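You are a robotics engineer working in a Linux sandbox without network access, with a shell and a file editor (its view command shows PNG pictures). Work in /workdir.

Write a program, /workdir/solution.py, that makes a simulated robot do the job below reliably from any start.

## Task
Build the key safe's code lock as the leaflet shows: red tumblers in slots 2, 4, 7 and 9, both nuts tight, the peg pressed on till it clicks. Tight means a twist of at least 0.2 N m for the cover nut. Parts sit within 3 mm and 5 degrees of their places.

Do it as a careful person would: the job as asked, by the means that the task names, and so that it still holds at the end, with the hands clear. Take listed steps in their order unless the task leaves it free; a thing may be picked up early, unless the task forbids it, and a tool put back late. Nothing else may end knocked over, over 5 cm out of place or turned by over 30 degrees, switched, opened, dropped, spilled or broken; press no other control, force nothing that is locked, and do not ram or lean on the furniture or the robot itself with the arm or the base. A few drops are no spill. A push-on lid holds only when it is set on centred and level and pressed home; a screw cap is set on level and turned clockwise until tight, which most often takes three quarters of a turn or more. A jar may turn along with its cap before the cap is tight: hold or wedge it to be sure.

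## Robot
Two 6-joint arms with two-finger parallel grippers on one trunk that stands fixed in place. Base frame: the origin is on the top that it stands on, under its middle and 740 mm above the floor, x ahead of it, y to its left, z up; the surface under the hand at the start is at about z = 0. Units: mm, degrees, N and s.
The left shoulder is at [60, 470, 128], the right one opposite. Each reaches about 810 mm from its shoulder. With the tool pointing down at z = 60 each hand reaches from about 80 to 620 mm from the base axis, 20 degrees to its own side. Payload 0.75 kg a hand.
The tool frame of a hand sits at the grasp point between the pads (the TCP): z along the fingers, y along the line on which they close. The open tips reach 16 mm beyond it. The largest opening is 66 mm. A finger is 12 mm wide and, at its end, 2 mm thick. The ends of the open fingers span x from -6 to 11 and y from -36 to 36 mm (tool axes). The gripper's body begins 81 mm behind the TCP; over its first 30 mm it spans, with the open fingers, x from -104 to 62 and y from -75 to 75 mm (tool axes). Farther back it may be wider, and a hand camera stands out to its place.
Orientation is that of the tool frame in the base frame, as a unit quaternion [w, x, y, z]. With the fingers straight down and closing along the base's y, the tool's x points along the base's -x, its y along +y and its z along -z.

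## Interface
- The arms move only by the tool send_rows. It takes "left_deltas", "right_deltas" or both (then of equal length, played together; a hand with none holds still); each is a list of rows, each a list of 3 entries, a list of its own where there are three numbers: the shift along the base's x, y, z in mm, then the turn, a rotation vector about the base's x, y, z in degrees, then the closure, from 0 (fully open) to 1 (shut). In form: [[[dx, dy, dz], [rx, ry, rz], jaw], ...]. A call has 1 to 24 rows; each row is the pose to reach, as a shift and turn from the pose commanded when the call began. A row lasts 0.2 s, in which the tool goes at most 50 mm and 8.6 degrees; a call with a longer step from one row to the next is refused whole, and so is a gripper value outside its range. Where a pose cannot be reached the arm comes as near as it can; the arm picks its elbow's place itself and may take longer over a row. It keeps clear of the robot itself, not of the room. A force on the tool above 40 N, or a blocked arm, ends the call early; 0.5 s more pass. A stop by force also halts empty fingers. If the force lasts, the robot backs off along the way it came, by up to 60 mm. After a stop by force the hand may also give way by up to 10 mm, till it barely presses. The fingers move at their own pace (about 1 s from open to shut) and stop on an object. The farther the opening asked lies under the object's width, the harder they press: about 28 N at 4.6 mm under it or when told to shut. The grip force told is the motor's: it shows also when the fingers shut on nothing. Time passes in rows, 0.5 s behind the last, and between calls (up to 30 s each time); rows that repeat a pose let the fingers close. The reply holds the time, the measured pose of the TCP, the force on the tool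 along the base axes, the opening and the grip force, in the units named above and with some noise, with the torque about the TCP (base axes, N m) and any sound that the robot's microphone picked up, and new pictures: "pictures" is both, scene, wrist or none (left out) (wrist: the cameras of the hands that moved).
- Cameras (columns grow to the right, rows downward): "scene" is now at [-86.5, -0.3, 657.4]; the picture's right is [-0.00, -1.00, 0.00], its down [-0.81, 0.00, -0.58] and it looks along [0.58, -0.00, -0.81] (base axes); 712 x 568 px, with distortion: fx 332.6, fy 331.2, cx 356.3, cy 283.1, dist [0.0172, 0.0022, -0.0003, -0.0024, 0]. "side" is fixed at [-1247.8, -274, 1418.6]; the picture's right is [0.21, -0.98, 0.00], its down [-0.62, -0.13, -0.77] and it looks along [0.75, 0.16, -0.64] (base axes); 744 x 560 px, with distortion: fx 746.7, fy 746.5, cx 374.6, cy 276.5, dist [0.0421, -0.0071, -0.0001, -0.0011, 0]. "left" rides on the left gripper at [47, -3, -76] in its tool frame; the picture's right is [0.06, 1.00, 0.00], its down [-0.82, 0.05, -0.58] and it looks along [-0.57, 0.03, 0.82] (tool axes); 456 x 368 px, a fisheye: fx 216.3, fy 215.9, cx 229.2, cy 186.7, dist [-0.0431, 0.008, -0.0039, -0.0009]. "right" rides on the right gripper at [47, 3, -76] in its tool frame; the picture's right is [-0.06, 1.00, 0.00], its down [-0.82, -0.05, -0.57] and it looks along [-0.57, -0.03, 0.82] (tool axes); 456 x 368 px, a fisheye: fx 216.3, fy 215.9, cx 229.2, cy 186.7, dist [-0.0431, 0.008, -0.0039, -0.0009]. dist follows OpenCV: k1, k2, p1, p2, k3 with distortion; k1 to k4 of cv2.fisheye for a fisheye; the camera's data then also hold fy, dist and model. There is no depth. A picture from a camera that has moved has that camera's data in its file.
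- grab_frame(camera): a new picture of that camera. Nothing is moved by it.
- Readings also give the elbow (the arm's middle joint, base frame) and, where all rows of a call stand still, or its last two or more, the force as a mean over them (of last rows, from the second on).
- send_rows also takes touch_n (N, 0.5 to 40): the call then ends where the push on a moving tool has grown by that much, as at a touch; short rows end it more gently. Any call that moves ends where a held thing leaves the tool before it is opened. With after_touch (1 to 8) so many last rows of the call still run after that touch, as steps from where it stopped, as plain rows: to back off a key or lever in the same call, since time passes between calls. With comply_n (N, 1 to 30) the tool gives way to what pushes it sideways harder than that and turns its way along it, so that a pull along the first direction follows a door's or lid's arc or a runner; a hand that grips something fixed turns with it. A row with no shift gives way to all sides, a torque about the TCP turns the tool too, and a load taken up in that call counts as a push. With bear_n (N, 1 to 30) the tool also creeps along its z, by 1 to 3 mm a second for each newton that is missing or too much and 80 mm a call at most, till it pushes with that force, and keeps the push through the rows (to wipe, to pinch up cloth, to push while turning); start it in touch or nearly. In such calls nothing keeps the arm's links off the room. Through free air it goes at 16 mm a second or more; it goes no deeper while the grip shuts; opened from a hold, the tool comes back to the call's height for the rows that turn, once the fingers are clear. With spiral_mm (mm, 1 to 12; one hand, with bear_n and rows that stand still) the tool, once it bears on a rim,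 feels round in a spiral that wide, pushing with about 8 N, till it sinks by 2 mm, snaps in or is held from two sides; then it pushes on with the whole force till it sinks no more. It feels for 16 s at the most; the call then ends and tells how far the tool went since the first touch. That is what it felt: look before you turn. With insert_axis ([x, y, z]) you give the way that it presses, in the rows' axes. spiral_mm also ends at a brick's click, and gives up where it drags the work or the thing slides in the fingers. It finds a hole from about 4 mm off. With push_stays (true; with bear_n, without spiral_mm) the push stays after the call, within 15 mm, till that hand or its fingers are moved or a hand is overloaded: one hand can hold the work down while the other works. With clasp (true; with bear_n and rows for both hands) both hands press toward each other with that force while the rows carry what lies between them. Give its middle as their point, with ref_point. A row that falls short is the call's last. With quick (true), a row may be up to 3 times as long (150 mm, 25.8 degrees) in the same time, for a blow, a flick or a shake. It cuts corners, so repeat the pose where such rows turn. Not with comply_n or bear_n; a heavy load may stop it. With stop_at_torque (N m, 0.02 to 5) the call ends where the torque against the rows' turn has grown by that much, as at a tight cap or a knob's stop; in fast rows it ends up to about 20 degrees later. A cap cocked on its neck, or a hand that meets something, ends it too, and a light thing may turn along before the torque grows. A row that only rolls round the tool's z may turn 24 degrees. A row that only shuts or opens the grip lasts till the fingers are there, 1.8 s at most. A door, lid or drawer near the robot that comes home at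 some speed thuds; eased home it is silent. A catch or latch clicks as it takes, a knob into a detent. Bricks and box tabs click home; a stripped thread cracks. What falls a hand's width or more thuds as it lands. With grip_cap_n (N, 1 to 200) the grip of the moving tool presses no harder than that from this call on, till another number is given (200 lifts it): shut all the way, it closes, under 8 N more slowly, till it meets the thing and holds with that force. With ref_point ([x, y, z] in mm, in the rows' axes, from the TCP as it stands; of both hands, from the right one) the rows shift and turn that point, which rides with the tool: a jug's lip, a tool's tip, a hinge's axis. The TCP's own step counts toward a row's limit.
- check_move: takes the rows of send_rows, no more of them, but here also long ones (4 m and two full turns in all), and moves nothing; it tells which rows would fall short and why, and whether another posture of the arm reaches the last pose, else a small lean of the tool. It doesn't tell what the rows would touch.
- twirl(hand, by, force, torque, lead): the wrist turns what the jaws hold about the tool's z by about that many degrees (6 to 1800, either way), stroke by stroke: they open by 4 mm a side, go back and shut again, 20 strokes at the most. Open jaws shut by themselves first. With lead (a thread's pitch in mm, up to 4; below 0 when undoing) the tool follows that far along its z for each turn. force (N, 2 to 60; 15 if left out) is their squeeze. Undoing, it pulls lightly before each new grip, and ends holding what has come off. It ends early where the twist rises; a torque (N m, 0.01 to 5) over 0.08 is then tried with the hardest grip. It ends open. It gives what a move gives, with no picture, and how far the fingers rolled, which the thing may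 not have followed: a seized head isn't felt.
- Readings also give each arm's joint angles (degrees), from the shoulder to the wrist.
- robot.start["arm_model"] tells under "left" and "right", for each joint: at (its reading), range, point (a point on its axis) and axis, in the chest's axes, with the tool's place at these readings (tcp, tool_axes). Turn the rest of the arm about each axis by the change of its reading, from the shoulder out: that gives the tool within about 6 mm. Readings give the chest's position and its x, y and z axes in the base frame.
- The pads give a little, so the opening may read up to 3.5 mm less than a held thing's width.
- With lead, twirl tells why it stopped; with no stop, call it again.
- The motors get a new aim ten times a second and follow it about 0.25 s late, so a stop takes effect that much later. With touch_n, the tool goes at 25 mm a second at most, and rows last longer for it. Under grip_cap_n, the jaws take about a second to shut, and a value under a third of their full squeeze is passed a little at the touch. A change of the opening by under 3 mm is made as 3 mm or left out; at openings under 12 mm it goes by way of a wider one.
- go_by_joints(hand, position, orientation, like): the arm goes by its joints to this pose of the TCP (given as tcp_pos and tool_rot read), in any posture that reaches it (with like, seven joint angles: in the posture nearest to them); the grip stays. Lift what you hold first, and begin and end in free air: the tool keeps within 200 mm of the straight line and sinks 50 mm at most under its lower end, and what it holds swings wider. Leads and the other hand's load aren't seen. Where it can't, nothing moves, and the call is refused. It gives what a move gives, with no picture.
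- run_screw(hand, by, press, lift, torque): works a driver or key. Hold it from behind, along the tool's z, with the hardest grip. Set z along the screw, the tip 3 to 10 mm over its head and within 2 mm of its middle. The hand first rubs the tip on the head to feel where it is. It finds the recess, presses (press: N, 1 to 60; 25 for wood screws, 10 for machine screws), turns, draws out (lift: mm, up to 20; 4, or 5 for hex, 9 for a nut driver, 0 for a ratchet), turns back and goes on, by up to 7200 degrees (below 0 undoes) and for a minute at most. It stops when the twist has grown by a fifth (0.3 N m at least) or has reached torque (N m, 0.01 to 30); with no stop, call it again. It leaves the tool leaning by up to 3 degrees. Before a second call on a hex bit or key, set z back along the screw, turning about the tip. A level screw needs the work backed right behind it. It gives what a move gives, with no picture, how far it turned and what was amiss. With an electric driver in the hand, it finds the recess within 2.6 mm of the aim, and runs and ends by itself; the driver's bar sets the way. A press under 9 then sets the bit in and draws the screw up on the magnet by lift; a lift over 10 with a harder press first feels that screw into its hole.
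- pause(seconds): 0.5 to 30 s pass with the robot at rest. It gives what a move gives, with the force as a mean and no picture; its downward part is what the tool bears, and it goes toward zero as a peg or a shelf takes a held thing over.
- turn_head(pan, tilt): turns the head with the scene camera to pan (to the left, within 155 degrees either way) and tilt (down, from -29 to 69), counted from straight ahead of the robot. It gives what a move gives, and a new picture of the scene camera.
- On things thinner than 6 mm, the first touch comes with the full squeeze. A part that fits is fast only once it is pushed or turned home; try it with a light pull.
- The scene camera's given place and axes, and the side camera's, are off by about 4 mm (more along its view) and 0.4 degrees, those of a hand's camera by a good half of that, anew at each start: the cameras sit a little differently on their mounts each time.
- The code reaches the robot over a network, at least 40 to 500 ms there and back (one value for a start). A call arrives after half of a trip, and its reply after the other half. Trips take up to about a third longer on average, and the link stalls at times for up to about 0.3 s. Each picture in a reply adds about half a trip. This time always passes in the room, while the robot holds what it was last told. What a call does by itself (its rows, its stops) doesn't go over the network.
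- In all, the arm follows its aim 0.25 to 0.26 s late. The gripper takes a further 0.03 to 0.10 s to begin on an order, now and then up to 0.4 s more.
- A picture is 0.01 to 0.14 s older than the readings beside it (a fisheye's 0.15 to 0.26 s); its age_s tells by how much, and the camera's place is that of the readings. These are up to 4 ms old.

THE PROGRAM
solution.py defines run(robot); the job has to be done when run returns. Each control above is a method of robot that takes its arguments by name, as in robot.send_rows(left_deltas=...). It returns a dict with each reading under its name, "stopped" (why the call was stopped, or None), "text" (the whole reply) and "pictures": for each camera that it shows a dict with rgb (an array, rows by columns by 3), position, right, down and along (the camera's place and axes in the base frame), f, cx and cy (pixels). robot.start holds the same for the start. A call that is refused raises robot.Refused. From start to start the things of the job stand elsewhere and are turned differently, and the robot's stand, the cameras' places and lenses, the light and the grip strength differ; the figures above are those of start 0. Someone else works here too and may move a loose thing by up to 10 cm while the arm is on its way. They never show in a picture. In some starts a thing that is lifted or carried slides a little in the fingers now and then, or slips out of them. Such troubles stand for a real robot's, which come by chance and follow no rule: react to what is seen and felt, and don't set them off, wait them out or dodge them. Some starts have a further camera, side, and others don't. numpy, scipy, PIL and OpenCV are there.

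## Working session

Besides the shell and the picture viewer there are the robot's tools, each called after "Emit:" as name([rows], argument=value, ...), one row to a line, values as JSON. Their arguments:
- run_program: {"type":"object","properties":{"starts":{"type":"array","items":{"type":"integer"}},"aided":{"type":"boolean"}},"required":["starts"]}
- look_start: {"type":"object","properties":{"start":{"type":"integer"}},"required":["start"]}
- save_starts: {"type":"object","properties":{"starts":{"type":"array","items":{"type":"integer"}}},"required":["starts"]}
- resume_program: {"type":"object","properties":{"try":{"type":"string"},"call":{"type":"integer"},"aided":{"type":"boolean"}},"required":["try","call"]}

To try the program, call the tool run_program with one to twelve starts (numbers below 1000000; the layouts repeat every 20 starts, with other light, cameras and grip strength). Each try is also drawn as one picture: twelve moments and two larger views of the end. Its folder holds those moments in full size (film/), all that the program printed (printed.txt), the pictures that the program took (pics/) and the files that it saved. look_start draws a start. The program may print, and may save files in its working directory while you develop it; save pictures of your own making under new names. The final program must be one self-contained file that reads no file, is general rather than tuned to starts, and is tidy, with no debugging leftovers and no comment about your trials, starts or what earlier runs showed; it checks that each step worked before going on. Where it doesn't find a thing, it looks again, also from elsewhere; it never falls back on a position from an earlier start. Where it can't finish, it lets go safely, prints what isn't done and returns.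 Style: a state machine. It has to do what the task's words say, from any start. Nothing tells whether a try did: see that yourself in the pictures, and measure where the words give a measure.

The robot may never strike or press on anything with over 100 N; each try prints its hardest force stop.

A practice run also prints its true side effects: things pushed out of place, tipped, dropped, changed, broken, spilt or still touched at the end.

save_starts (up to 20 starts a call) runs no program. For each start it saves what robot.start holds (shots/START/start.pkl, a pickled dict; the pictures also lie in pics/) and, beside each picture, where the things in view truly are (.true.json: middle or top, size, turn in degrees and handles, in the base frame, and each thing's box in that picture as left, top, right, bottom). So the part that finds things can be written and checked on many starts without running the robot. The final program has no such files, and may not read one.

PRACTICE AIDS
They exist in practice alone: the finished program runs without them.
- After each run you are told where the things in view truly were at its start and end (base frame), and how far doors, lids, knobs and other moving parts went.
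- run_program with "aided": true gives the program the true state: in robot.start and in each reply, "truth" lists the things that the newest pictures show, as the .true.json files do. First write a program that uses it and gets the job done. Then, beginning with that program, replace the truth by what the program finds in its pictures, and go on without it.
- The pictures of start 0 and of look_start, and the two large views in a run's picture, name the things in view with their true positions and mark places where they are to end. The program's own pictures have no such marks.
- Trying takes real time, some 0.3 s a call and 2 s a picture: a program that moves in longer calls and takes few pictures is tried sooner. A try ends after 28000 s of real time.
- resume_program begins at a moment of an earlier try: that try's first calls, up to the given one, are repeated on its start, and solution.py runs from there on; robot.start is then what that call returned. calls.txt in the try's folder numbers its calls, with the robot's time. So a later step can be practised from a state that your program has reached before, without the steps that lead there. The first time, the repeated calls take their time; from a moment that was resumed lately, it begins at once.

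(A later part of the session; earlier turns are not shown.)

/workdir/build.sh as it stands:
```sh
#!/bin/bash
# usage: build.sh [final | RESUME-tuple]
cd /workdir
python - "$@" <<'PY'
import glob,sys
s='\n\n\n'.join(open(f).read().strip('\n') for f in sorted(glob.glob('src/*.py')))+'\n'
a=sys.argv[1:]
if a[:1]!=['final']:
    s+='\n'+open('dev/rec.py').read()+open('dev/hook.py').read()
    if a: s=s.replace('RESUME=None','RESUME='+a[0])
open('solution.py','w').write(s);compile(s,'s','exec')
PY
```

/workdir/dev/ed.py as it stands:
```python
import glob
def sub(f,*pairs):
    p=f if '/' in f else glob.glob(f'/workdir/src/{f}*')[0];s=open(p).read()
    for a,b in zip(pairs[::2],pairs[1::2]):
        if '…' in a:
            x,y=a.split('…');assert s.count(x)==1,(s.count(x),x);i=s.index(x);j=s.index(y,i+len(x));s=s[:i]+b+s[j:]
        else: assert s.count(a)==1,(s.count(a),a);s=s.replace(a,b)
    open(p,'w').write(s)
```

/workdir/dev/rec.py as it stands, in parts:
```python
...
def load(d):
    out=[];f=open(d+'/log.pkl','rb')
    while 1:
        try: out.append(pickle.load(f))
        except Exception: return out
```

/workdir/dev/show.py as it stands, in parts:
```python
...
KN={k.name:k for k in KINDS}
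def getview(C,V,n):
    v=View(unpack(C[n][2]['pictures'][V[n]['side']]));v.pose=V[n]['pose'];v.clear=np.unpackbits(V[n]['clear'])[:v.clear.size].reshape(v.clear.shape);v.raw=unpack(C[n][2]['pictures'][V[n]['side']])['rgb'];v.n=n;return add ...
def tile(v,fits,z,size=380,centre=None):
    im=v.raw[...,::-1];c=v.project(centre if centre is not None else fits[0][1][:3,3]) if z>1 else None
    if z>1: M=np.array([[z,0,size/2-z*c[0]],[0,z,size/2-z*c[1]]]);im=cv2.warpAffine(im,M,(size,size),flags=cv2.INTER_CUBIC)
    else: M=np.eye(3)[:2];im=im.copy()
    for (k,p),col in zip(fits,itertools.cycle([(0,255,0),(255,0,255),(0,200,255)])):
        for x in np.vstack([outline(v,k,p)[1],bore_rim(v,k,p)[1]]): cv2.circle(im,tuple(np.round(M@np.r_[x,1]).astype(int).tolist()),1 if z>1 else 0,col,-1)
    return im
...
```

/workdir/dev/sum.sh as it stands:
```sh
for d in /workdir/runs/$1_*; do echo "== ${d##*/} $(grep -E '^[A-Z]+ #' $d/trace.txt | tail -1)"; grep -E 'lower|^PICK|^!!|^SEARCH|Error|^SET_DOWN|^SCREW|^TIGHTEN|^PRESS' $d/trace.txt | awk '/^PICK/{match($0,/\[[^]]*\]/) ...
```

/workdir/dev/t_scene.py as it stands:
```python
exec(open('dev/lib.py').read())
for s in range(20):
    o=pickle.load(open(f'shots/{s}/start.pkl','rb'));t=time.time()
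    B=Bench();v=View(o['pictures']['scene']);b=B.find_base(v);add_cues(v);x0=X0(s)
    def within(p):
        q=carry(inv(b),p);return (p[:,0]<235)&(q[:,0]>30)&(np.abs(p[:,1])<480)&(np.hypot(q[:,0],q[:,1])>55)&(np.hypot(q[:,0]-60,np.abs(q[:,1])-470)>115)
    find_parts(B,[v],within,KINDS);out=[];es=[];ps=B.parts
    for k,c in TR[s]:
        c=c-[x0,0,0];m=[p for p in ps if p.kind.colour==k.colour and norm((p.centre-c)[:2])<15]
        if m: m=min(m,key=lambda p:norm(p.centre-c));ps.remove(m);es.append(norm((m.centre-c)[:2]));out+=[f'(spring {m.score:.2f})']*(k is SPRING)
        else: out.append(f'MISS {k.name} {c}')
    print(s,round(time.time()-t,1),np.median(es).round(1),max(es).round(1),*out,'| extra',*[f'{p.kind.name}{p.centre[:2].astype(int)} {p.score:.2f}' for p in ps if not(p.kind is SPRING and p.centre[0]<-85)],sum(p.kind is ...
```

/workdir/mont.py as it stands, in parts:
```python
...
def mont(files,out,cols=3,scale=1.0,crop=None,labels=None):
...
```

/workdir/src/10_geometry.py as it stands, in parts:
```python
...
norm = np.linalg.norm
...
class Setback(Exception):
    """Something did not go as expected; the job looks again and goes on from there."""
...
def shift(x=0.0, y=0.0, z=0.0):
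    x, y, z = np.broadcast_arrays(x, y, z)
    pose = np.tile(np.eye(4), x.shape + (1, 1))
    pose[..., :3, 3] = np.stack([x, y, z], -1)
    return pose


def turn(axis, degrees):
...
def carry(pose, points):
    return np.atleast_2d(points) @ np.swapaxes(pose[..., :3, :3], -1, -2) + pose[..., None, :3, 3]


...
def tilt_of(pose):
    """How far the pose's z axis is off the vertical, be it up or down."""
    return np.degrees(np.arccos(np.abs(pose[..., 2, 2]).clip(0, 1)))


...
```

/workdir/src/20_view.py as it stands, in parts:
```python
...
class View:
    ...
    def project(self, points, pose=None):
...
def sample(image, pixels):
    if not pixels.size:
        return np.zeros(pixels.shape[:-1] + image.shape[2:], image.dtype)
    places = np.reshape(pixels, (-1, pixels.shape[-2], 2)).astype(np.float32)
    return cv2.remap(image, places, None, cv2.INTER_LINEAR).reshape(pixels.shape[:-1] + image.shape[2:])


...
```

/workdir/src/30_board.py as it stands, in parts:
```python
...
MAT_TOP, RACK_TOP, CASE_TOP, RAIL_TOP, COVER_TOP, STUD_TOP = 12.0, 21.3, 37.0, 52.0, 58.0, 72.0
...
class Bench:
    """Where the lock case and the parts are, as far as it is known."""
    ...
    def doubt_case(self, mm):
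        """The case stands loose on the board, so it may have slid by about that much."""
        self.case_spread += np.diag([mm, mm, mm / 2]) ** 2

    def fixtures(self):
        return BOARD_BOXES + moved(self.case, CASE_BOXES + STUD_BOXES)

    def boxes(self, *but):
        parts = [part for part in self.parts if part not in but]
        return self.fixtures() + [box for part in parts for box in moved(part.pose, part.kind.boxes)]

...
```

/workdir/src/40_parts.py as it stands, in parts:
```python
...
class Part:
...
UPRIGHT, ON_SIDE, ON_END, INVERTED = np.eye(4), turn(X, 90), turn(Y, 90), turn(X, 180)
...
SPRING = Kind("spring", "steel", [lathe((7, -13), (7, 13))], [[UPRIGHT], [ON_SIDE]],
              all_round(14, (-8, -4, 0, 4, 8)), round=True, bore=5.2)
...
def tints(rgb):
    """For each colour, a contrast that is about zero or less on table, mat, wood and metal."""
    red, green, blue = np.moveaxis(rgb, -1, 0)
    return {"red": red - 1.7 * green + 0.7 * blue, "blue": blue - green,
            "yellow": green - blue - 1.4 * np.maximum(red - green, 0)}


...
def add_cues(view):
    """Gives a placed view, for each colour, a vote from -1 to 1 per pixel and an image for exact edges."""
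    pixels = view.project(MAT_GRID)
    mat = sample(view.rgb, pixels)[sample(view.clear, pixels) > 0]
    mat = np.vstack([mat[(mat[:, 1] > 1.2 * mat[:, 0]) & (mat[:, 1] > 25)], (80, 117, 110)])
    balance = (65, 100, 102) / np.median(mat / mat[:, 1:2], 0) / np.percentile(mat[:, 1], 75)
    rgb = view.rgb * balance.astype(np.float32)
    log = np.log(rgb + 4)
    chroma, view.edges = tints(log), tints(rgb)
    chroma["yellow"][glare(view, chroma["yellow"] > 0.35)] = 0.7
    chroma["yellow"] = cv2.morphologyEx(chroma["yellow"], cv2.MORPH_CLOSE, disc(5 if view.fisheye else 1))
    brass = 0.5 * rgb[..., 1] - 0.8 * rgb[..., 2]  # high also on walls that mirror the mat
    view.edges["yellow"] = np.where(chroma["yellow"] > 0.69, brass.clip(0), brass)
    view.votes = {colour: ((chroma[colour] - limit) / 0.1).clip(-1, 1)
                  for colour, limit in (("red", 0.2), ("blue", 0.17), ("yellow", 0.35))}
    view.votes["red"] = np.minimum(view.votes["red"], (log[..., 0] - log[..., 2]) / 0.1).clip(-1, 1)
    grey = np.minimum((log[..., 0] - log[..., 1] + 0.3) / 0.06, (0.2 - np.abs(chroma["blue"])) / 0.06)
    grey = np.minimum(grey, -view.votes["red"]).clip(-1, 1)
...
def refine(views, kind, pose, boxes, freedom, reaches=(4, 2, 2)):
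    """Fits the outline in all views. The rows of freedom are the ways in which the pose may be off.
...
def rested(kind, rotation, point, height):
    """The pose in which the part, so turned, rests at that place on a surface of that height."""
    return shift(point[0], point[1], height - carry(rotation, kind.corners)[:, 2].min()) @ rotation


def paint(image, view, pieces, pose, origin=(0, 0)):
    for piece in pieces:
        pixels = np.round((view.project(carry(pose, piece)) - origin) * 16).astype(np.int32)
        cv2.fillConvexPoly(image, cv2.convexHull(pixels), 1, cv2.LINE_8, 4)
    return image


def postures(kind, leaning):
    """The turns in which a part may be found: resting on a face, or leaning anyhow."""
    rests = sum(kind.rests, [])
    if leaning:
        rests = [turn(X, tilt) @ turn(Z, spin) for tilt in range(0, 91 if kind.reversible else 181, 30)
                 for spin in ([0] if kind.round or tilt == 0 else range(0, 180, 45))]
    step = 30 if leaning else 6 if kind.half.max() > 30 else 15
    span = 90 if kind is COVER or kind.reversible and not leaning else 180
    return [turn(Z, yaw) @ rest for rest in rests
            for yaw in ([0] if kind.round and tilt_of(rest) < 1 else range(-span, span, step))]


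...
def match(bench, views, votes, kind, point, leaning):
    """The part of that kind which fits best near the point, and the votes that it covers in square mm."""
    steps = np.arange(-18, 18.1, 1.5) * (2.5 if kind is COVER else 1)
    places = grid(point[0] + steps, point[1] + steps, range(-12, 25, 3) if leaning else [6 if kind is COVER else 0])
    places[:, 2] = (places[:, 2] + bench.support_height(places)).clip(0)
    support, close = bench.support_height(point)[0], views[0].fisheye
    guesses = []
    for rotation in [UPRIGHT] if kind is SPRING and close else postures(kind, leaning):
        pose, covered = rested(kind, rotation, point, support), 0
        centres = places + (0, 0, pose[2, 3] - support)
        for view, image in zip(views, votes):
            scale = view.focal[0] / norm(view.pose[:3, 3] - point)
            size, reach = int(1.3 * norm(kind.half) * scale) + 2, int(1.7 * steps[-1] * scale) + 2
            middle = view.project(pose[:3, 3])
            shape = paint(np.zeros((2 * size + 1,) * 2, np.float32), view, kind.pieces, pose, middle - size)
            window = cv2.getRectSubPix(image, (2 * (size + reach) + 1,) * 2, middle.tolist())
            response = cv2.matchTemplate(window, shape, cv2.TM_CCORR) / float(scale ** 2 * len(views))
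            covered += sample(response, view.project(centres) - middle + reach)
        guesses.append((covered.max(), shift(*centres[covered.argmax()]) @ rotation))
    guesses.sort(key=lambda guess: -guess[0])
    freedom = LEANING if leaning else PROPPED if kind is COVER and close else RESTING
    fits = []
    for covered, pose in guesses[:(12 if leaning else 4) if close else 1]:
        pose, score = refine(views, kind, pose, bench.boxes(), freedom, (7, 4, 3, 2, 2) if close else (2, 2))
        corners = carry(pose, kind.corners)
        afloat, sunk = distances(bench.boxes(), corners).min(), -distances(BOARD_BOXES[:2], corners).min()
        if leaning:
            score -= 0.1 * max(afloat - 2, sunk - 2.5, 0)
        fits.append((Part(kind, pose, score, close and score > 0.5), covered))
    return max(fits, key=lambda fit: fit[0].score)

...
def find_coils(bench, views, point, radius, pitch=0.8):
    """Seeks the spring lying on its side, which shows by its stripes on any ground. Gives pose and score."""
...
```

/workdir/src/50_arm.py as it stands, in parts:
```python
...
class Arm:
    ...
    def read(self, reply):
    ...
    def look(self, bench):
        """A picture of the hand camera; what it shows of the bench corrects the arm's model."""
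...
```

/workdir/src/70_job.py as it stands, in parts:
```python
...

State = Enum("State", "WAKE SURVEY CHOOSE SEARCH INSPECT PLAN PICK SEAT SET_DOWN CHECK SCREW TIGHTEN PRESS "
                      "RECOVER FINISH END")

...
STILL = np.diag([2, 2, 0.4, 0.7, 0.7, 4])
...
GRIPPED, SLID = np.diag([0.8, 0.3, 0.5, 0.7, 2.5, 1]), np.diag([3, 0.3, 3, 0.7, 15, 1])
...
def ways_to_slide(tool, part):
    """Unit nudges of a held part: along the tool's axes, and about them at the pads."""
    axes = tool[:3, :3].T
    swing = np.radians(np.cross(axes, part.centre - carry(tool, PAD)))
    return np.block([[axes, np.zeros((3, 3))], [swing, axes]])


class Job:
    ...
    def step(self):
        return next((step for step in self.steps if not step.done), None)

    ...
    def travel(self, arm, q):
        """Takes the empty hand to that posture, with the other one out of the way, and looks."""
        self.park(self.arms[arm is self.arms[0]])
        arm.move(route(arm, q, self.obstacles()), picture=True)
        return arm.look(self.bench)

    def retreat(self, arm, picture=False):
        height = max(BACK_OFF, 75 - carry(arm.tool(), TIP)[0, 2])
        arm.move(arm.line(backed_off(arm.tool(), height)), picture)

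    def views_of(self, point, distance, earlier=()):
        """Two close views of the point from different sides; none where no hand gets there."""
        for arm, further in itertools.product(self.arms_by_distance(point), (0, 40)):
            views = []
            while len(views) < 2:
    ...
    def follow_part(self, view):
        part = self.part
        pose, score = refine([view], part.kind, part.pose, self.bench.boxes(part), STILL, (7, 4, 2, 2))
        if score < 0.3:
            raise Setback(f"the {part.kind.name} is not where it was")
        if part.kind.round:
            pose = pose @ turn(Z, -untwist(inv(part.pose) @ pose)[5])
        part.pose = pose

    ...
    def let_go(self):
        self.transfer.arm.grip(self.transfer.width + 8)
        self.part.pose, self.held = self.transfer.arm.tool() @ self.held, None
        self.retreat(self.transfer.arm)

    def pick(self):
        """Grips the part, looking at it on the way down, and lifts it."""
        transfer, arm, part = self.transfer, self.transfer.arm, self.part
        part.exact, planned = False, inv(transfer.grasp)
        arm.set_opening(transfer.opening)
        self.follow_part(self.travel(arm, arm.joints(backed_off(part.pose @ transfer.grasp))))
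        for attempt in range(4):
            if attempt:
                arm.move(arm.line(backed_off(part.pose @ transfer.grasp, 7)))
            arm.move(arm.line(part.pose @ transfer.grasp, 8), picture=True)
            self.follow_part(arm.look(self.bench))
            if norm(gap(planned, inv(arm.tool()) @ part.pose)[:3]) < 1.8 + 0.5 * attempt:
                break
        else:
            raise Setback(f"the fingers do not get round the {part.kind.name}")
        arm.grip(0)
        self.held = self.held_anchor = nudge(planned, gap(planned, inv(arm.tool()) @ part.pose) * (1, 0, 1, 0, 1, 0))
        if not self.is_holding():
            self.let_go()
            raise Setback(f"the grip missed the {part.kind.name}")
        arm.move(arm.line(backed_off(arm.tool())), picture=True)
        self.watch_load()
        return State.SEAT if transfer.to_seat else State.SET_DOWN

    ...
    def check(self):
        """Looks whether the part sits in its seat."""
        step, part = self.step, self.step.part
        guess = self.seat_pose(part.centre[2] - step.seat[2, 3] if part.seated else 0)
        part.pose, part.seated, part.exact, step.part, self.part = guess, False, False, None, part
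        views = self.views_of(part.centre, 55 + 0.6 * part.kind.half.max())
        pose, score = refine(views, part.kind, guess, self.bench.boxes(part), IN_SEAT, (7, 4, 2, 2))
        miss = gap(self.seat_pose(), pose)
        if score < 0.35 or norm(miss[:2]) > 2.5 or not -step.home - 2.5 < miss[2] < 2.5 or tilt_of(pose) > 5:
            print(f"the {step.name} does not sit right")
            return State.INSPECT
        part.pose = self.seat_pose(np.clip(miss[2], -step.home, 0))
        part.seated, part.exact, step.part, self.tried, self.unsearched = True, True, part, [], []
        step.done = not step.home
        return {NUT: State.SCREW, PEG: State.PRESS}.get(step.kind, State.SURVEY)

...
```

View /workdir/tmp/a.png

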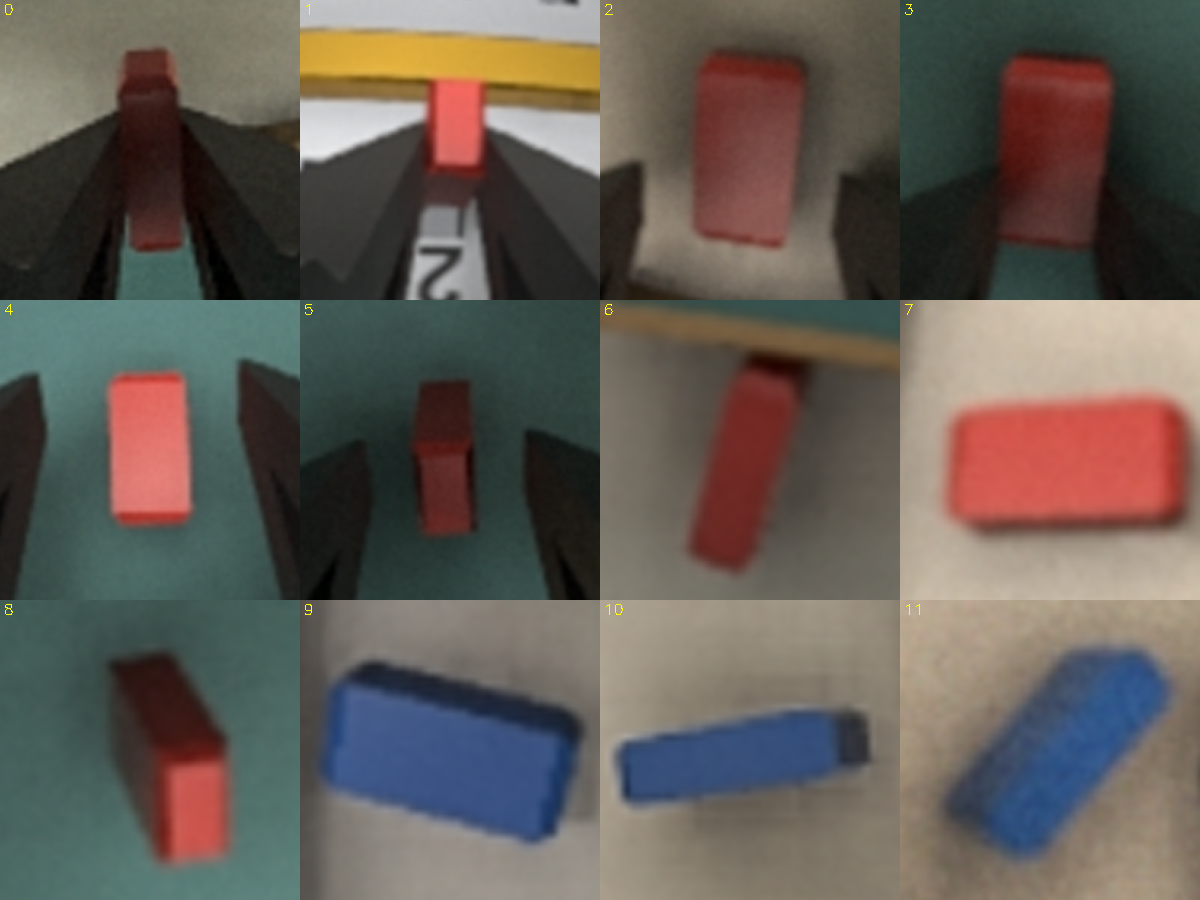

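```bash
cd /workdir && cat > tmp/e.py <<'EOF'
exec(open('dev/ed.py').read())
sub('40','''    """The turns in which a part may be found: resting on a face, or leaning anyhow."""''','''    """The turns in which a part may be found, in one group for each way of resting or leaning."""''',
'''    return [turn(Z, yaw) @ rest for rest in rests
            for yaw in ([0] if kind.round and tilt_of(rest) < 1 else range(-span, span, step))]''',
'''    return [turn(Z, [0] if kind.round and tilt_of(rest) < 1 else range(-span, span, step)) @ rest for rest in rests]''',
'''    guesses = []
…    freedom =''','''
    def best_place(rotation):
        pose, covered = rested(kind, rotation, point, support), 0
        centres = places + (0, 0, pose[2, 3] - support)
        for view, image in zip(views, votes):
            scale = view.focal[0] / norm(view.pose[:3, 3] - point)
            size, reach = int(1.3 * norm(kind.half) * scale) + 2, int(1.7 * steps[-1] * scale) + 2
            middle = view.project(pose[:3, 3])
            shape = paint(np.zeros((2 * size + 1,) * 2, np.float32), view, kind.pieces, pose, middle - size)
            window = cv2.getRectSubPix(image, (2 * (size + reach) + 1,) * 2, middle.tolist())
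            response = cv2.matchTemplate(window, shape, cv2.TM_CCORR) / float(scale ** 2 * len(views))
            covered += sample(response, view.project(centres) - middle + reach)
        return covered.max(), shift(*centres[covered.argmax()]) @ rotation

    def best_of(guesses, count):
        return sorted(guesses, key=lambda guess: -guess[0])[:count]

    groups = [[UPRIGHT]] if kind is SPRING and close else postures(kind, leaning)
    guesses = [guess for group in groups for guess in best_of(map(best_place, group), 2)]
''',
'guesses[:(12 if leaning else 4) if close else 1]','best_of(guesses, 12 if close else 1)')
sub('70','"WAKE SURVEY CHOOSE SEARCH INSPECT PLAN PICK SEAT SET_DOWN CHECK SCREW TIGHTEN PRESS "\n                      "RECOVER','"WAKE CALIBRATE SURVEY CHOOSE SEARCH INSPECT PLAN PICK SEAT SET_DOWN CHECK SCREW TIGHTEN "\n                      "PRESS RECOVER',
'''            arm.look(self.bench)
        return State.SURVEY
''','''            arm.look(self.bench)
        return State.CALIBRATE

    def calibrate(self):
        """Each hand looks at the lock case from two sides, which fixes the case and the errors of its arm."""
        self.bench.doubt_case(1)
        for arm in self.arms:
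            self.views_of(carry(self.bench.case, (0, 40 * arm.sign, CASE_TOP))[0], 110)
        return State.SURVEY
''',
'''        pose, score = refine([view], part.kind, part.pose, self.bench.boxes(part), STILL, (7, 4, 2, 2))
''','''        if part.kind is SPRING and tilt_of(part.pose) > 45:
            pose, score = find_coils(self.bench, [view], part.centre, 8)
            pose = pose if pose[:3, 2] @ part.pose[:3, 2] > 0 else pose @ INVERTED
        else:
            pose, score = refine([view], part.kind, part.pose, self.bench.boxes(part), STILL, (7, 4, 2, 2))
''',
'''            self.let_go()
            raise Setback(f"the grip missed''','''            self.let_go()
            self.blanks.append(part)
            raise Setback(f"the grip missed''',
'not -step.home - 2.5 < miss[2] < 2.5','not -step.home - 5 < miss[2] < 2.5')
EOF
python tmp/e.py; for c in red blue yellow; do python dev/t_close.py $c; done; python dev/t_scene.py 2>&1 | tail -12 | cut -c1-220; ./build.sh; rm -rf runs/00[2-9]_* runs/01[0-9]_*/pics; df -h . | tail -1
```

```text
43 pairs 7 s; near 43 bad 3 err [0.3 0.59] score [0.69 0.9] miss 0 false 0 false exact 0
  near 023/3 241 red tumbler [148 380 4] tt90 -> red tumbler e[-0.6 -0.1 2.7] t90 s0.64
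  near 025/17 13 red tumbler [125 371 4] tt90 -> red tumbler e[0 -1.4 2.8] t90 s0.59
  near 025/17 19 red tumbler [35 371 4] tt90 -> red tumbler e[-0.3 -0.4 2.7] t90 s0.68
39 pairs 5 s; near 39 bad 2 err [0.35 0.77] score [0.74 0.86] miss 0 false 0 false exact 0
  near 024/3 48 blue tumbler [-133 218 4] tt90 -> blue tumbler e[0.1 -0.3 3.1] t90 s0.69
  near 025/6 12 blue tumbler [38 369 4] tt90 -> blue tumbler e[-0.9 0 2.5] t90 s0.74
90 pairs 39 s; near 90 bad 2 err [0.72 1.24] score [0.82 0.88] miss 0 false 0 false exact 0
  near 025/18 15 nut [227 -51 14] tt133 -> nut e[0.8 0.6 -1.3] t131 s0.82
  near 025/7 6 slide [164 -2 24] tt0 -> slide e[0 2.2 -0.8] t0 s0.50
8 0.7 1.2 6.6 (spring 0.90) | extra spring[ 96 356] 0.31 spring[ 10 347] 0.34 spring[103 358] 0.51 spring[ 27 315] 0.34 spring[ 58 197] 0.54 2
9 0.8 1.0 8.0 (spring 0.93) | extra spring[138 345] 0.57 2
10 0.6 0.9 5.7 (spring 0.74) | extra 0
11 0.7 1.6 10.9 (spring 0.85) | extra spring[ 40 333] 0.67 spring[ 69 341] 0.54 spring[-36 324] 0.55 spring[ 62 273] 0.76 7
12 0.7 0.6 9.0 (spring 0.83) | extra spring[-23 346] 0.62 spring[-35 232] 0.36 spring[ 72 278] 0.39 spring[-34 266] 0.35 spring[-14 361] 0.74 spring[ 40 324] 0.36 spring[  2 356] 0.73 2
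13 0.7 1.9 5.7 (spring 0.96) | extra spring[ 39 325] 0.63 10
14 0.7 0.6 6.2 (spring 0.96) | extra spring[180 241] 0.66 1
15 0.8 0.9 6.2 (spring 0.92) | extra spring[ 233 -254] 0.75 spring[ 112 -358] 0.50 spring[-36 141] 0.47 spring[-35 263] 0.38 spring[-66 322] 0.36 spring[ 87 248] 0.36 8
16 0.6 1.4 3.7 (spring 0.89) | extra spring[ 41 325] 0.70 spring[ 70 262] 0.76 spring[-48 322] 0.49 2
17 0.7 1.1 10.7 (spring 0.72) | extra spring[226  29] 0.25 spring[222  20] 0.45 spring[116 357] 0.27 spring[ 28 349] 0.49 spring[-35 226] 0.35 spring[ 54 151] 0.35 spring[-35 199] 0.35 3
18 0.7 0.8 6.5 MISS spring [219 59 7] | extra spring[196 -51] 0.73 spring[-28 340] 0.66 spring[ 174 -248] 0.40 spring[204 -43] 0.40 spring[ 39 325] 0.56 8
19 0.7 1.1 6.8 (spring 0.97) | extra spring[ 31 324] 0.64 spring[-38 322] 0.54 spring[-34 242] 0.38 spring[-34 284] 0.39 spring[-34 197] 0.36 spring[ 48 325] 0.43 spring[-36 141] 0.50 spring[ 53 160] 0.37 1
/dev/vda        252G  3.3G   78G   4% /
```

```bash
cd /workdir && cat > tmp/e.py <<'EOF'
exec(open('dev/ed.py').read())
sub('40','''    chroma, view.edges = tints(log), tints(rgb)
''','''    chroma = tints(log)
    view.edges = {colour: tint - KK * rgb[..., 1] for colour, tint in tints(rgb).items()}
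''')
EOF
python tmp/e.py; echo "import os;KK=float(os.environ.get('KK',0))" > src/41_tmp.py; for k in 0 0.25 0.5; do echo K $k; for c in red blue; do KK=$k python dev/t_true.py $c | cut -c1-130; KK=$k python dev/t_close.py $c | head -1; done; done
```

```text
K 0
check red tumbler        n  3 s [0.84 0.84 0.87] mean [0 -0.2 -0.1] err [0.4 0.4 0.4] tilt [0.5 1.1 1.2] ('024/0', 139)
follow_part red tumbler  n 19 s [0.72 0.88 0.93] mean [-0.1 0.1 -0.1] err [0.3 0.6 1.1] tilt [0.5 0.9 1.1] ('023/3', 244)
pair red tumbler         n 28 s [0.23 0.35 0.49] mean [0.5 -0.1 -0.3] err [2.5 5.7 7.6] tilt [16.6 22 22.7] ('024/2', 66)
watch_load red tumbler   n 40 s [0.51 0.81 0.98] mean [-0.3 -0.1 -0.3] err [0.9 1.7 2.1] tilt [0.6 3.8 7.6] ('024/5', 108)
43 pairs 7 s; near 43 bad 3 err [0.3 0.59] score [0.69 0.9] miss 0 false 0 false exact 0
check blue tumbler       n  7 s [0.58 0.61 0.67] mean [0.1 -0.1 -0.3] err [0.6 1 1.1] tilt [0.5 1 1.2] ('024/5', 243)
follow_part blue tumbler n 18 s [0.77 0.82 0.89] mean [-0.1 0 -0.2] err [0.3 0.8 1.5] tilt [0.5 1 1.3] ('024/0', 252)
pair blue tumbler        n 27 s [0.3 0.34 0.47] mean [-0.2 0.2 -0.1] err [1.4 3.9 5.5] tilt [16.5 21.8 23.8] ('024/5', 205)
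watch_load blue tumbler  n 43 s [0.1 0.51 0.91] mean [-0.2 0 -0.6] err [1 1.6 2.3] tilt [0.7 3.5 9.1] ('024/0', 212)
39 pairs 5 s; near 39 bad 2 err [0.35 0.77] score [0.74 0.86] miss 0 false 0 false exact 0
K 0.25
check red tumbler        n  3 s [0.95 0.95 0.96] mean [0 -0.3 -0.3] err [0.5 0.6 0.6] tilt [0.7 1.3 1.5] ('024/5', 135)
follow_part red tumbler  n 19 s [0.75 0.91 0.94] mean [-0.1 0.1 0] err [0.3 0.6 1] tilt [0.5 0.7 1] ('023/3', 244)
pair red tumbler         n 28 s [0.21 0.34 0.48] mean [0.5 -0.1 -0.3] err [2.5 5.9 7.4] tilt [16.9 21.9 22.7] ('024/2', 66)
watch_load red tumbler   n 40 s [0.37 0.64 0.97] mean [-0.4 0 0] err [0.9 1.5 2.4] tilt [0.6 2.5 8.1] ('024/2', 116)
43 pairs 6 s; near 43 bad 0 err [0.29 0.55] score [0.83 0.92] miss 0 false 0 false exact 0
check blue tumbler       n  7 s [0.92 0.94 0.97] mean [0 -0.1 -0.3] err [0.6 0.6 0.6] tilt [0.5 1 1] ('024/0', 267)
follow_part blue tumbler n 18 s [0.93 0.94 0.97] mean [-0.1 0 -0.1] err [0.3 0.8 1.7] tilt [0.4 0.8 1] ('024/0', 252)
pair blue tumbler        n 27 s [0.34 0.36 0.49] mean [-0.2 0.2 -0.3] err [1.7 4.1 6] tilt [16.5 22 23.7] ('024/5', 205)
watch_load blue tumbler  n 43 s [0.46 0.5 0.92] mean [-0.4 0 0.3] err [1.1 2.2 2.8] tilt [0.8 5.7 10.7] ('024/5', 192)
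39 pairs 4 s; near 39 bad 0 err [0.36 0.77] score [0.83 0.94] miss 0 false 0 false exact 0
K 0.5
check red tumbler        n  3 s [0.96 0.96 0.98] mean [0 -0.3 -0.4] err [0.6 0.7 0.7] tilt [0.5 1.2 1.3] ('024/5', 135)
follow_part red tumbler  n 19 s [0.74 0.91 0.95] mean [0 0.2 0] err [0.3 0.6 1] tilt [0.5 0.7 1] ('023/3', 244)
pair red tumbler         n 28 s [0.21 0.34 0.49] mean [0.4 -0.1 -0.3] err [2.5 5.7 7.5] tilt [16.2 21.7 22.9] ('024/2', 66)
watch_load red tumbler   n 40 s [0.41 0.6 0.94] mean [-0.4 0 0.2] err [0.9 2 2.3] tilt [0.6 3.7 8.3] ('024/5', 108)
43 pairs 6 s; near 43 bad 0 err [0.3 0.56] score [0.87 0.94] miss 0 false 0 false exact 0
check blue tumbler       n  7 s [0.93 0.94 0.95] mean [0 -0.1 -0.4] err [0.6 0.7 0.8] tilt [0.7 0.7 0.7] ('024/5', 223)
follow_part blue tumbler n 18 s [0.92 0.93 0.96] mean [-0.1 0 -0.1] err [0.3 0.9 1.8] tilt [0.5 0.8 1.2] ('024/0', 252)
pair blue tumbler        n 27 s [0.34 0.38 0.48] mean [-0.1 0.2 -0.3] err [1.1 4.2 6] tilt [16.7 22 23.8] ('024/5', 205)
watch_load blue tumbler  n 43 s [0.37 0.46 0.83] mean [-0.5 0 0.4] err [1.1 2 3.9] tilt [0.9 5.7 11.6] ('024/5', 192)
39 pairs 5 s; near 39 bad 0 err [0.36 0.78] score [0.8 0.94] miss 0 false 0 false exact 0
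```

```bash
cd /workdir && cat > tmp/v.py <<'EOF'
import sys
sys.argv=['x']
exec(open('dev/t_close.py').read())
L=[p for f in sorted(glob.glob('data/load/*.pkl')) for p in pickle.load(open(f,'rb'))];R=[]
for p in [p for p in L if 'tumbler' in p['fit']['kind'] and p['fit']['who']=='watch_load']:
    f=p['fit'];k=KN[f['kind']];g=f['guess'];b=Bench();b.case=p['V'][p['ns'][-1]]['case'];w=ways_to_slide(p['V'][p['ns'][0]]['tool'],Part(k,g));o=[]
    for KK in (0,0.2):
        v=getview(p['C'],p['V'],p['ns'][0]);o.append(refine([v],k,g,b.fixtures(),GRIPPED@w))
    R.append((min(o[0][1],o[1][1]),v,k,o,p))
R.sort(key=lambda r:r[0]);ims=[];lab=[]
for i in (0,1): e=np.array([r[3][i][0][:3,3]-r[4]['truth'][0] for r in R]);print(e.mean(0),e.std(0))
for s,v,k,o,p in R[:10]: ims.append(tile(v,[(k,o[0][0]),(k,o[1][0])],2.6,250));lab.append(f"{p['run']} {p['ns'][0]} {o[0][1]:.2f} {o[1][1]:.2f}")
mont(ims,'tmp/a.png',5,labels=lab)
EOF
python tmp/v.py
```

```text
[-0.25 -0.02 -0.16] [0.41 0.33 0.5]
[-0.26 -0.02 -0.11] [0.43 0.35 0.51]
```

View /workdir/tmp/a.png

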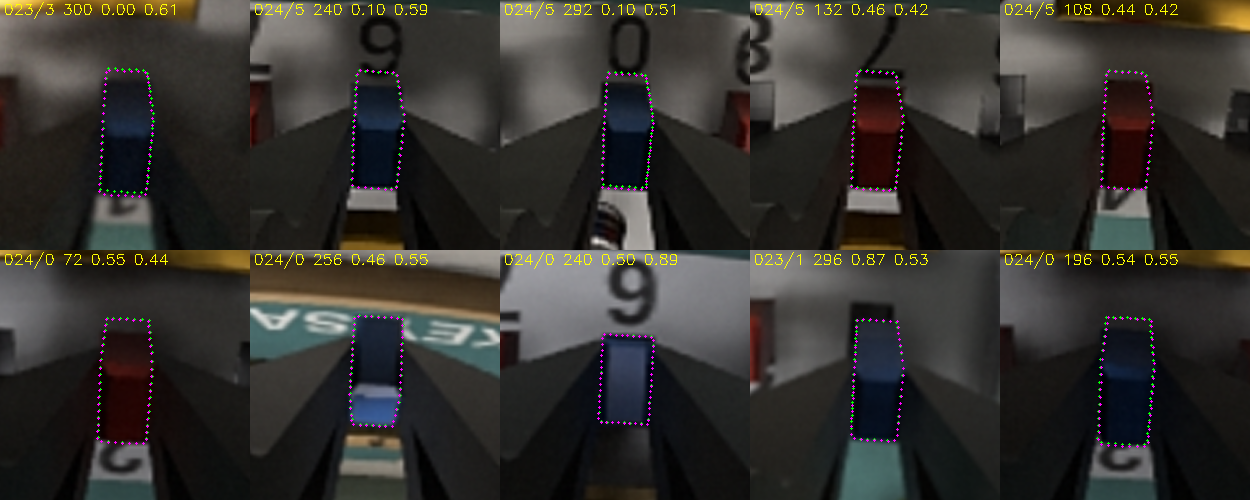

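```bash
cd /workdir && rm src/41_tmp.py && sed -i 's/tint - KK \* rgb/tint - 0.2 * rgb/' src/40_parts.py && ./build.sh
```

```text
(no output)
```

Emit:
run_program(starts=[23,24,37,38], aided=true)

```text
start 23: the program ran to its end; ended at 1216 s after 644 calls; force stops 0; side effects: none; picture: runs/029_start23/film.png
truly, at the start (base frame, mm): lock slide middle [427.0, -22.0, 24.0], turned 51.0 degrees; return spring middle [393.0, -197.0, 25.0], turned -128.0 degrees; plain tumbler middle [341.0, 297.0, 26.0], turned 152.0 degrees; code tumbler middle [403.0, 380.0, 4.0], turned 7.0 degrees; plain tumbler middle [145.0, -62.0, 26.0], turned -93.0 degrees; code tumbler middle [169.0, 179.0, 26.0], turned 41.0 degrees; plain tumbler middle [323.0, 358.0, 14.0], turned 13.0 degrees; plain tumbler middle [122.0, 218.0, 4.0], turned -103.0 degrees; code tumbler middle [250.0, 216.0, 26.0], turned 58.0 degrees; plain tumbler middle [115.0, 14.0, 14.0], turned 159.0 degrees; code tumbler middle [154.0, 258.0, 26.0], turned 19.0 degrees; plain tumbler middle [252.0, 183.0, 26.0], turned -159.0 degrees; lock cover middle [225.0, -235.0, 33.0], turned -90.0 degrees; cover nut middle [410.0, -125.0, 19.0], turned -117.0 degrees; cover nut middle [381.0, -304.0, 19.0], turned 13.0 degrees; key peg middle [329.0, -360.0, 13.0], turned -103.0 degrees
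truly, at the end (base frame, mm): lock slide middle [255.0, 11.0, 36.0], turned 90.0 degrees; return spring middle [255.0, -54.0, 37.0], turned -112.0 degrees; plain tumbler middle [227.0, 50.0, 38.0], turned -90.0 degrees; code tumbler middle [227.0, -24.0, 38.0], turned -90.0 degrees; plain tumbler middle [283.0, 0.0, 38.0], turned -90.0 degrees; code tumbler middle [284.0, 26.0, 38.0], turned 90.0 degrees; plain tumbler middle [227.0, 0.0, 38.0], turned 90.0 degrees; plain tumbler middle [227.0, -50.0, 38.0], turned 90.0 degrees; code tumbler middle [283.0, -25.0, 38.0], turned 91.0 degrees; code tumbler middle [227.0, 25.0, 38.0], turned 90.0 degrees; plain tumbler middle [283.0, 51.0, 38.0], turned -90.0 degrees; lock cover middle [255.0, 1.0, 66.0], turned -90.0 degrees; cover nut middle [256.0, 83.0, 64.0], turned -109.0 degrees; cover nut middle [255.0, -83.0, 64.0], turned 22.0 degrees; key peg middle [255.0, 1.0, 85.0], turned 39.0 degrees; letter box door of flat 7 middle [212.0, -596.0, 267.0], turned to 0.0 degrees (shut 0.0, open 88.0)
truly, parts that move: letter box door of flat 7 turns from 0 (shut) to 88 (open) degrees: 0 at the start, 0 to 0 on the way, 0 at the end
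done 16 calls 644 attempts [1, 1, 1, 1, 1, 1, 1, 1, 1, 1, 1, 1, 1, 1, 1, 1]

start 24: the program ran to its end; ended at 994 s after 576 calls; force stops 1, the hardest at 40 N; side effects: ks nut1 is still touched; picture: runs/029_start24/film.png
truly, at the start (base frame, mm): lock slide middle [298.0, -10.0, 24.0], turned -95.0 degrees; return spring middle [358.0, -178.0, 25.0], turned -21.0 degrees; plain tumbler middle [297.0, 308.0, 26.0], turned -54.0 degrees; code tumbler middle [217.0, 154.0, 26.0], turned 136.0 degrees; plain tumbler middle [77.0, 31.0, 14.0], turned 20.0 degrees; code tumbler middle [93.0, 197.0, 26.0], turned 117.0 degrees; plain tumbler middle [354.0, 258.0, 26.0], turned 24.0 degrees; plain tumbler middle [100.0, 162.0, 26.0], turned 143.0 degrees; code tumbler middle [300.0, 276.0, 26.0], turned 13.0 degrees; plain tumbler middle [81.0, 103.0, 14.0], turned 171.0 degrees; code tumbler middle [131.0, 96.0, 26.0], turned 143.0 degrees; plain tumbler middle [274.0, 221.0, 26.0], turned -85.0 degrees; lock cover middle [175.0, -235.0, 33.0], turned -90.0 degrees; cover nut middle [338.0, -8.0, 19.0], turned 29.0 degrees; cover nut middle [253.0, -339.0, 19.0], turned 29.0 degrees; key peg middle [348.0, -225.0, 21.0], turned -57.0 degrees
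truly, at the end (base frame, mm): lock slide middle [205.0, 10.0, 36.0], turned -90.0 degrees; return spring middle [206.0, -55.0, 37.0], turned 1.0 degrees; plain tumbler middle [177.0, -50.0, 38.0], turned -91.0 degrees; code tumbler middle [234.0, -26.0, 38.0], turned -90.0 degrees; plain tumbler middle [234.0, 50.0, 38.0], turned -90.0 degrees; code tumbler middle [177.0, 25.0, 38.0], turned -90.0 degrees; plain tumbler middle [178.0, -1.0, 38.0], turned 90.0 degrees; plain tumbler middle [233.0, -50.0, 38.0], turned -90.0 degrees; code tumbler middle [178.0, -25.0, 38.0], turned 90.0 degrees; plain tumbler middle [233.0, 0.0, 38.0], turned -90.0 degrees; code tumbler middle [233.0, 25.0, 38.0], turned -90.0 degrees; plain tumbler middle [178.0, 50.0, 38.0], turned -90.0 degrees; lock cover middle [206.0, 0.0, 66.0], turned -90.0 degrees; cover nut middle [206.0, 83.0, 64.0], turned -2.0 degrees; cover nut middle [205.0, -83.0, 64.0], turned 63.0 degrees; key peg middle [346.0, -226.0, 21.0], turned -128.0 degrees
done 14 calls 576 attempts [1, 2, 1, 1, 1, 1, 1, 1, 1, 1, 1, 1, 1, 1, 1, 0]

start 37: the program ran to its end; ended at 1683 s after 1065 calls; force stops 0; side effects: none; picture: runs/029_start37/film.png
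truly, at the start (base frame, mm): lock slide middle [377.0, 159.0, 24.0], turned 142.0 degrees; return spring middle [473.0, 10.0, 7.0], turned -90.0 degrees; plain tumbler middle [328.0, 27.0, 26.0], turned 49.0 degrees; code tumbler middle [380.0, 371.0, 4.0], turned -98.0 degrees; plain tumbler middle [116.0, 59.0, 14.0], turned -46.0 degrees; code tumbler middle [132.0, 140.0, 14.0], turned -104.0 degrees; plain tumbler middle [268.0, 348.0, 26.0], turned 23.0 degrees; plain tumbler middle [117.0, -40.0, 4.0], turned -171.0 degrees; code tumbler middle [290.0, 371.0, 4.0], turned 168.0 degrees; plain tumbler middle [112.0, 166.0, 14.0], turned -63.0 degrees; code tumbler middle [111.0, 211.0, 4.0], turned -160.0 degrees; plain tumbler middle [402.0, 271.0, 26.0], turned 124.0 degrees; lock cover middle [225.0, -235.0, 33.0], turned -90.0 degrees; cover nut middle [370.0, -151.0, 19.0], turned -100.0 degrees; cover nut middle [434.0, -318.0, 19.0], turned -91.0 degrees; key peg middle [404.0, -233.0, 21.0], turned 58.0 degrees
truly, at the end (base frame, mm): lock cover middle [258.0, 1.0, 66.0], turned -90.0 degrees; cover nut middle [256.0, 84.0, 64.0], turned -81.0 degrees; cover nut middle [257.0, -82.0, 64.0], turned -130.0 degrees; key peg middle [258.0, 1.0, 85.0], turned -52.0 degrees; letter box door of flat 7 middle [212.0, -596.0, 267.0], turned to 0.0 degrees (shut 0.0, open 88.0); letter flap of flat 7 middle [212.0, -596.0, 300.0], turned to -0.0 degrees (shut 0.0, open 80.0)
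truly, parts that move: letter box door of flat 7 turns from 0 (shut) to 88 (open) degrees: 0 at the start, 0 to 0 on the way, 0 at the end; letter flap of flat 7 turns from 0 (shut) to 80 (open) degrees: -0 at the start, -0 to -0 on the way, -0 at the end; letter box door of flat 5 turns from 0 (shut) to 88 (open) degrees: 0 at the start, 0 to 0 on the way, 0 at the end; letter box lock of flat 7 turns from 0 (shut) to 90 (open) degrees: 0 at the start, 0 to 0 on the way, 0 at the end; letter flap of flat 5 turns from 0 (shut) to 80 (open) degrees: -0 at the start, -0 to -0 on the way, -0 at the end; letter box lock of flat 5 turns from 0 (shut) to 90 (open) degrees: 0 at the start, 0 to 0 on the way, 0 at the end
done 16 calls 1065 attempts [2, 3, 1, 1, 2, 2, 1, 1, 1, 1, 1, 2, 1, 1, 2, 1]

start 38: the program ran to its end; ended at 2004 s after 1206 calls; force stops 0; side effects: ks nut0 is still touched; picture: runs/029_start38/film.png
truly, at the start (base frame, mm): lock slide middle [353.0, 184.0, 24.0], turned -43.0 degrees; return spring middle [424.0, 59.0, 7.0], turned 88.0 degrees; plain tumbler middle [202.0, 287.0, 26.0], turned 156.0 degrees; code tumbler middle [361.0, 260.0, 26.0], turned 178.0 degrees; plain tumbler middle [70.0, -24.0, 14.0], turned 148.0 degrees; code tumbler middle [198.0, 215.0, 16.0], turned -5.0 degrees; plain tumbler middle [290.0, 259.0, 26.0], turned 51.0 degrees; plain tumbler middle [93.0, 164.0, 26.0], turned -75.0 degrees; code tumbler middle [335.0, 320.0, 26.0], turned 160.0 degrees; plain tumbler middle [120.0, 247.0, 26.0], turned 79.0 degrees; code tumbler middle [177.0, 349.0, 26.0], turned -157.0 degrees; plain tumbler middle [226.0, 146.0, 26.0], turned -49.0 degrees; lock cover middle [175.0, -235.0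, 33.0], turned -90.0 degrees; cover nut middle [432.0, -51.0, 14.0], turned -100.0 degrees; cover nut middle [382.0, -294.0, 19.0], turned -122.0 degrees; key peg middle [374.0, -253.0, 21.0], turned -141.0 degrees
truly, at the end (base frame, mm): lock slide middle [205.0, 11.0, 36.0], turned -90.0 degrees; return spring middle [206.0, -55.0, 37.0], turned 86.0 degrees; plain tumbler middle [177.0, -50.0, 38.0], turned -92.0 degrees; code tumbler middle [233.0, 25.0, 38.0], turned -90.0 degrees; plain tumbler middle [234.0, 0.0, 38.0], turned 90.0 degrees; code tumbler middle [177.0, -25.0, 38.0], turned -90.0 degrees; plain tumbler middle [177.0, 0.0, 38.0], turned 90.0 degrees; plain tumbler middle [234.0, -50.0, 38.0], turned 90.0 degrees; code tumbler middle [233.0, -25.0, 38.0], turned -90.0 degrees; plain tumbler middle [178.0, 49.0, 38.0], turned 90.0 degrees; plain tumbler middle [234.0, 49.0, 38.0], turned 90.0 degrees; lock cover middle [205.0, 0.0, 67.0], turned -90.0 degrees; cover nut middle [330.0, 62.0, 51.0], turned -39.0 degrees; cover nut middle [382.0, -294.0, 19.0], turned -122.0 degrees; key peg middle [374.0, -254.0, 21.0], turned -141.0 degrees; teal work board middle [250.0, 0.0, 11.0], turned -90.0 degrees
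done 13 calls 1206 attempts [1, 6, 1, 1, 1, 1, 1, 1, 1, 1, 1, 1, 1, 1, 0, 0]
```

```bash
cd /workdir; bash dev/sum.sh 029
```

```text
== 029_start23 FINISH #643 t1213 [] 
 slider#12:++ springr#34:------ {seat: the spring does not go in}v- springr#64:++ t2l#86:++ t4l#109:+ t7l#130:-++ t9l#154:++ t1l#174:++ t3l#194:++ t5r#215:++ t6l#239:++ t8l#260:---++ t0l#294:v- t0l#309:++ coverr#331:++ left nutr#356:++ SCREW#374 TIGHTEN#426 right nutr#464:++ SCREW#478 TIGHTEN#531 pegr#591:v- pegl#605:---++ PRESS#635 {the lock is built}

== 029_start24 FINISH #575 t979 [right nut] 
 slider#12:++ springr#36:+ t2l#54:-++ t4l#78:++ t7l#99:-++ t9l#121:++ t1l#142:++ t3l#161:-++ t5l#185:++ t6l#205:++ t8l#224:++ t0l#244:++ coverr#266:++ left nutl#287:++ SCREW#304 TIGHTEN#356 right nutr#416:-++ SCREW#435 TIGHTEN#486 {tighten: the grip missed the nut} {recover: stopped in row 4 (right hand): the force on the tool passed i} {recover: it found no way there; nothing moved} {recover: it found no way there; nothing moved} {recover: it found no way there; nothing moved} {recover: it found no way there; nothing moved} {recover: it found no way there; nothing moved} {recover: it found no way there; nothing moved} {recover: it found no way there; nothing moved} {recover: it found no way there; nothing moved} {recover: it found no way there; nothing moved} {recover: it found no way there; nothing moved} {recover: it found no way there; nothing moved} {recover: it found no way there; nothing moved} {recover: it found no way there; nothing moved} {recover: it found no way there; nothing moved} {recover: it found no way there; nothing moved} {recover: it found no way there; nothing moved} {recover: it found no way there; nothing moved} {recover: it found no way there; nothing moved} {recover: it found no way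 there; nothing moved} {recover: it found no way there; nothing moved} {recover: it found no way there; nothing moved} {recover: it found no way there; nothing moved} {recover: it found no way there; nothing moved} {recover: it found no way there; nothing moved} {recover:

== 029_start37 FINISH #1064 t1679 [] 
 slidel#12: {pick: the fingers do not get round the slide} slidel#25:++ springl#43: {pick: the fingers do not get round the spring} {plan: no room to take the spring} springl#63:v- springl#82:v+ springl#97:++ t2l#117:++ t4l#136:v- t4l#148:---------- {seat: the tumbler 4 does not go in}v+ t4l#196:-++ t7l#226:v+ t7l#242:------++ t9l#286:----++ t1l#321:---++ t3l#349:v- t3r#361:v+ t3r#377:++ t5l#397:-++ t6l#419:++ t8l#440:-++ SEARCH#462 t0r#468:------++ coverr#507:++++-------- {seat: the cover does not go in}v- coverr#557:++------++-- {seat: the cover does not go in}v- coverr#606:++++++++------ {seat: the cover does not go in}v- coverr#667:+++-+-++++----- {seat: the cover does not go in}v- coverr#729:++++ left nutr#761:++ SCREW#777 TIGHTEN#829 right nutr#853: {pick: the nut is not where it was} right nutr#859:++ SCREW#874 TIGHTEN#927 pegr#987:---------- {seat: the peg does not go in}v+ pegr#1030:--++ PRESS#1057 {the lock is built}

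== 029_start38 PICK #1202 t1996 [left nut] left w26 o40 c0.7 tilt 0/0 stage pad[0 0 1]
 slidel#12:+-++--++ springl#67:v- springr#80:v+ springr#96:--++ t2l#120:++ t4l#140:-++ t7l#164:++ t9l#183:------++ t1l#221:++ t3l#241:----++ t5l#274:++ t6l#295:++ t8l#315:++ t0l#335:++ coverr#356:++-++ left nutl#390:v+ left nutl#406:v+ left nutl#419:v- left nutl#432:v+ left nutl#447:v+ left nutl#461:v+ left nutl#475:v+ left nutl#491:v+ left nutl#505:v+ left nutl#517:v+ left nutl#529:v+ left nutl#544:v+ left nutl#557:v+ left nutl#569:v+ left nutl#581:v+ left nutl#593:v+ left nutl#607:v+ left nutl#620:v+ left nutl#634:v- left nutl#646:v+ left nutl#660:v+ left nutl#674:v+ left nutl#687:v+ left nutl#699:v+ left nutl#712:v+ left nutl#726:v+ left nutl#739:v+ left nutl#752:v+ left nutl#764:v- left nutl#776:v+ left nutl#792:v+ left nutl#805:v+ left nutl#818:v+ left nutl#831:v+ left nutl#843:v+ left nutl#856:v- left nutl#867:v+ left nutl#879:v+ left nutl#892:v+ left nutl#905:v+ left nutl#918:v+ left nutl#931:v+ left nutl#943:v+ left nutl#955:v+ left nutl#967:v+ left nutl#979:v+ left nutl#991:v+ left nutl#1003:v+ left nutl#1015:v+ left nutl#1027:v+ left nutl#1041:v+ left nutl#1053:v+ left nutl#1065:v+ left nutl#1077:v+ left nutl#1090:v+ left nutl#1102:v+ left nutl#1114:v+ left nutl#1126:v+ left nutl#1139:v+ left nutl#1151:v+ left nutl#1163:v+ left nutl#1176:v+ left nutl#1189:v+ left nutl#1202:
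```

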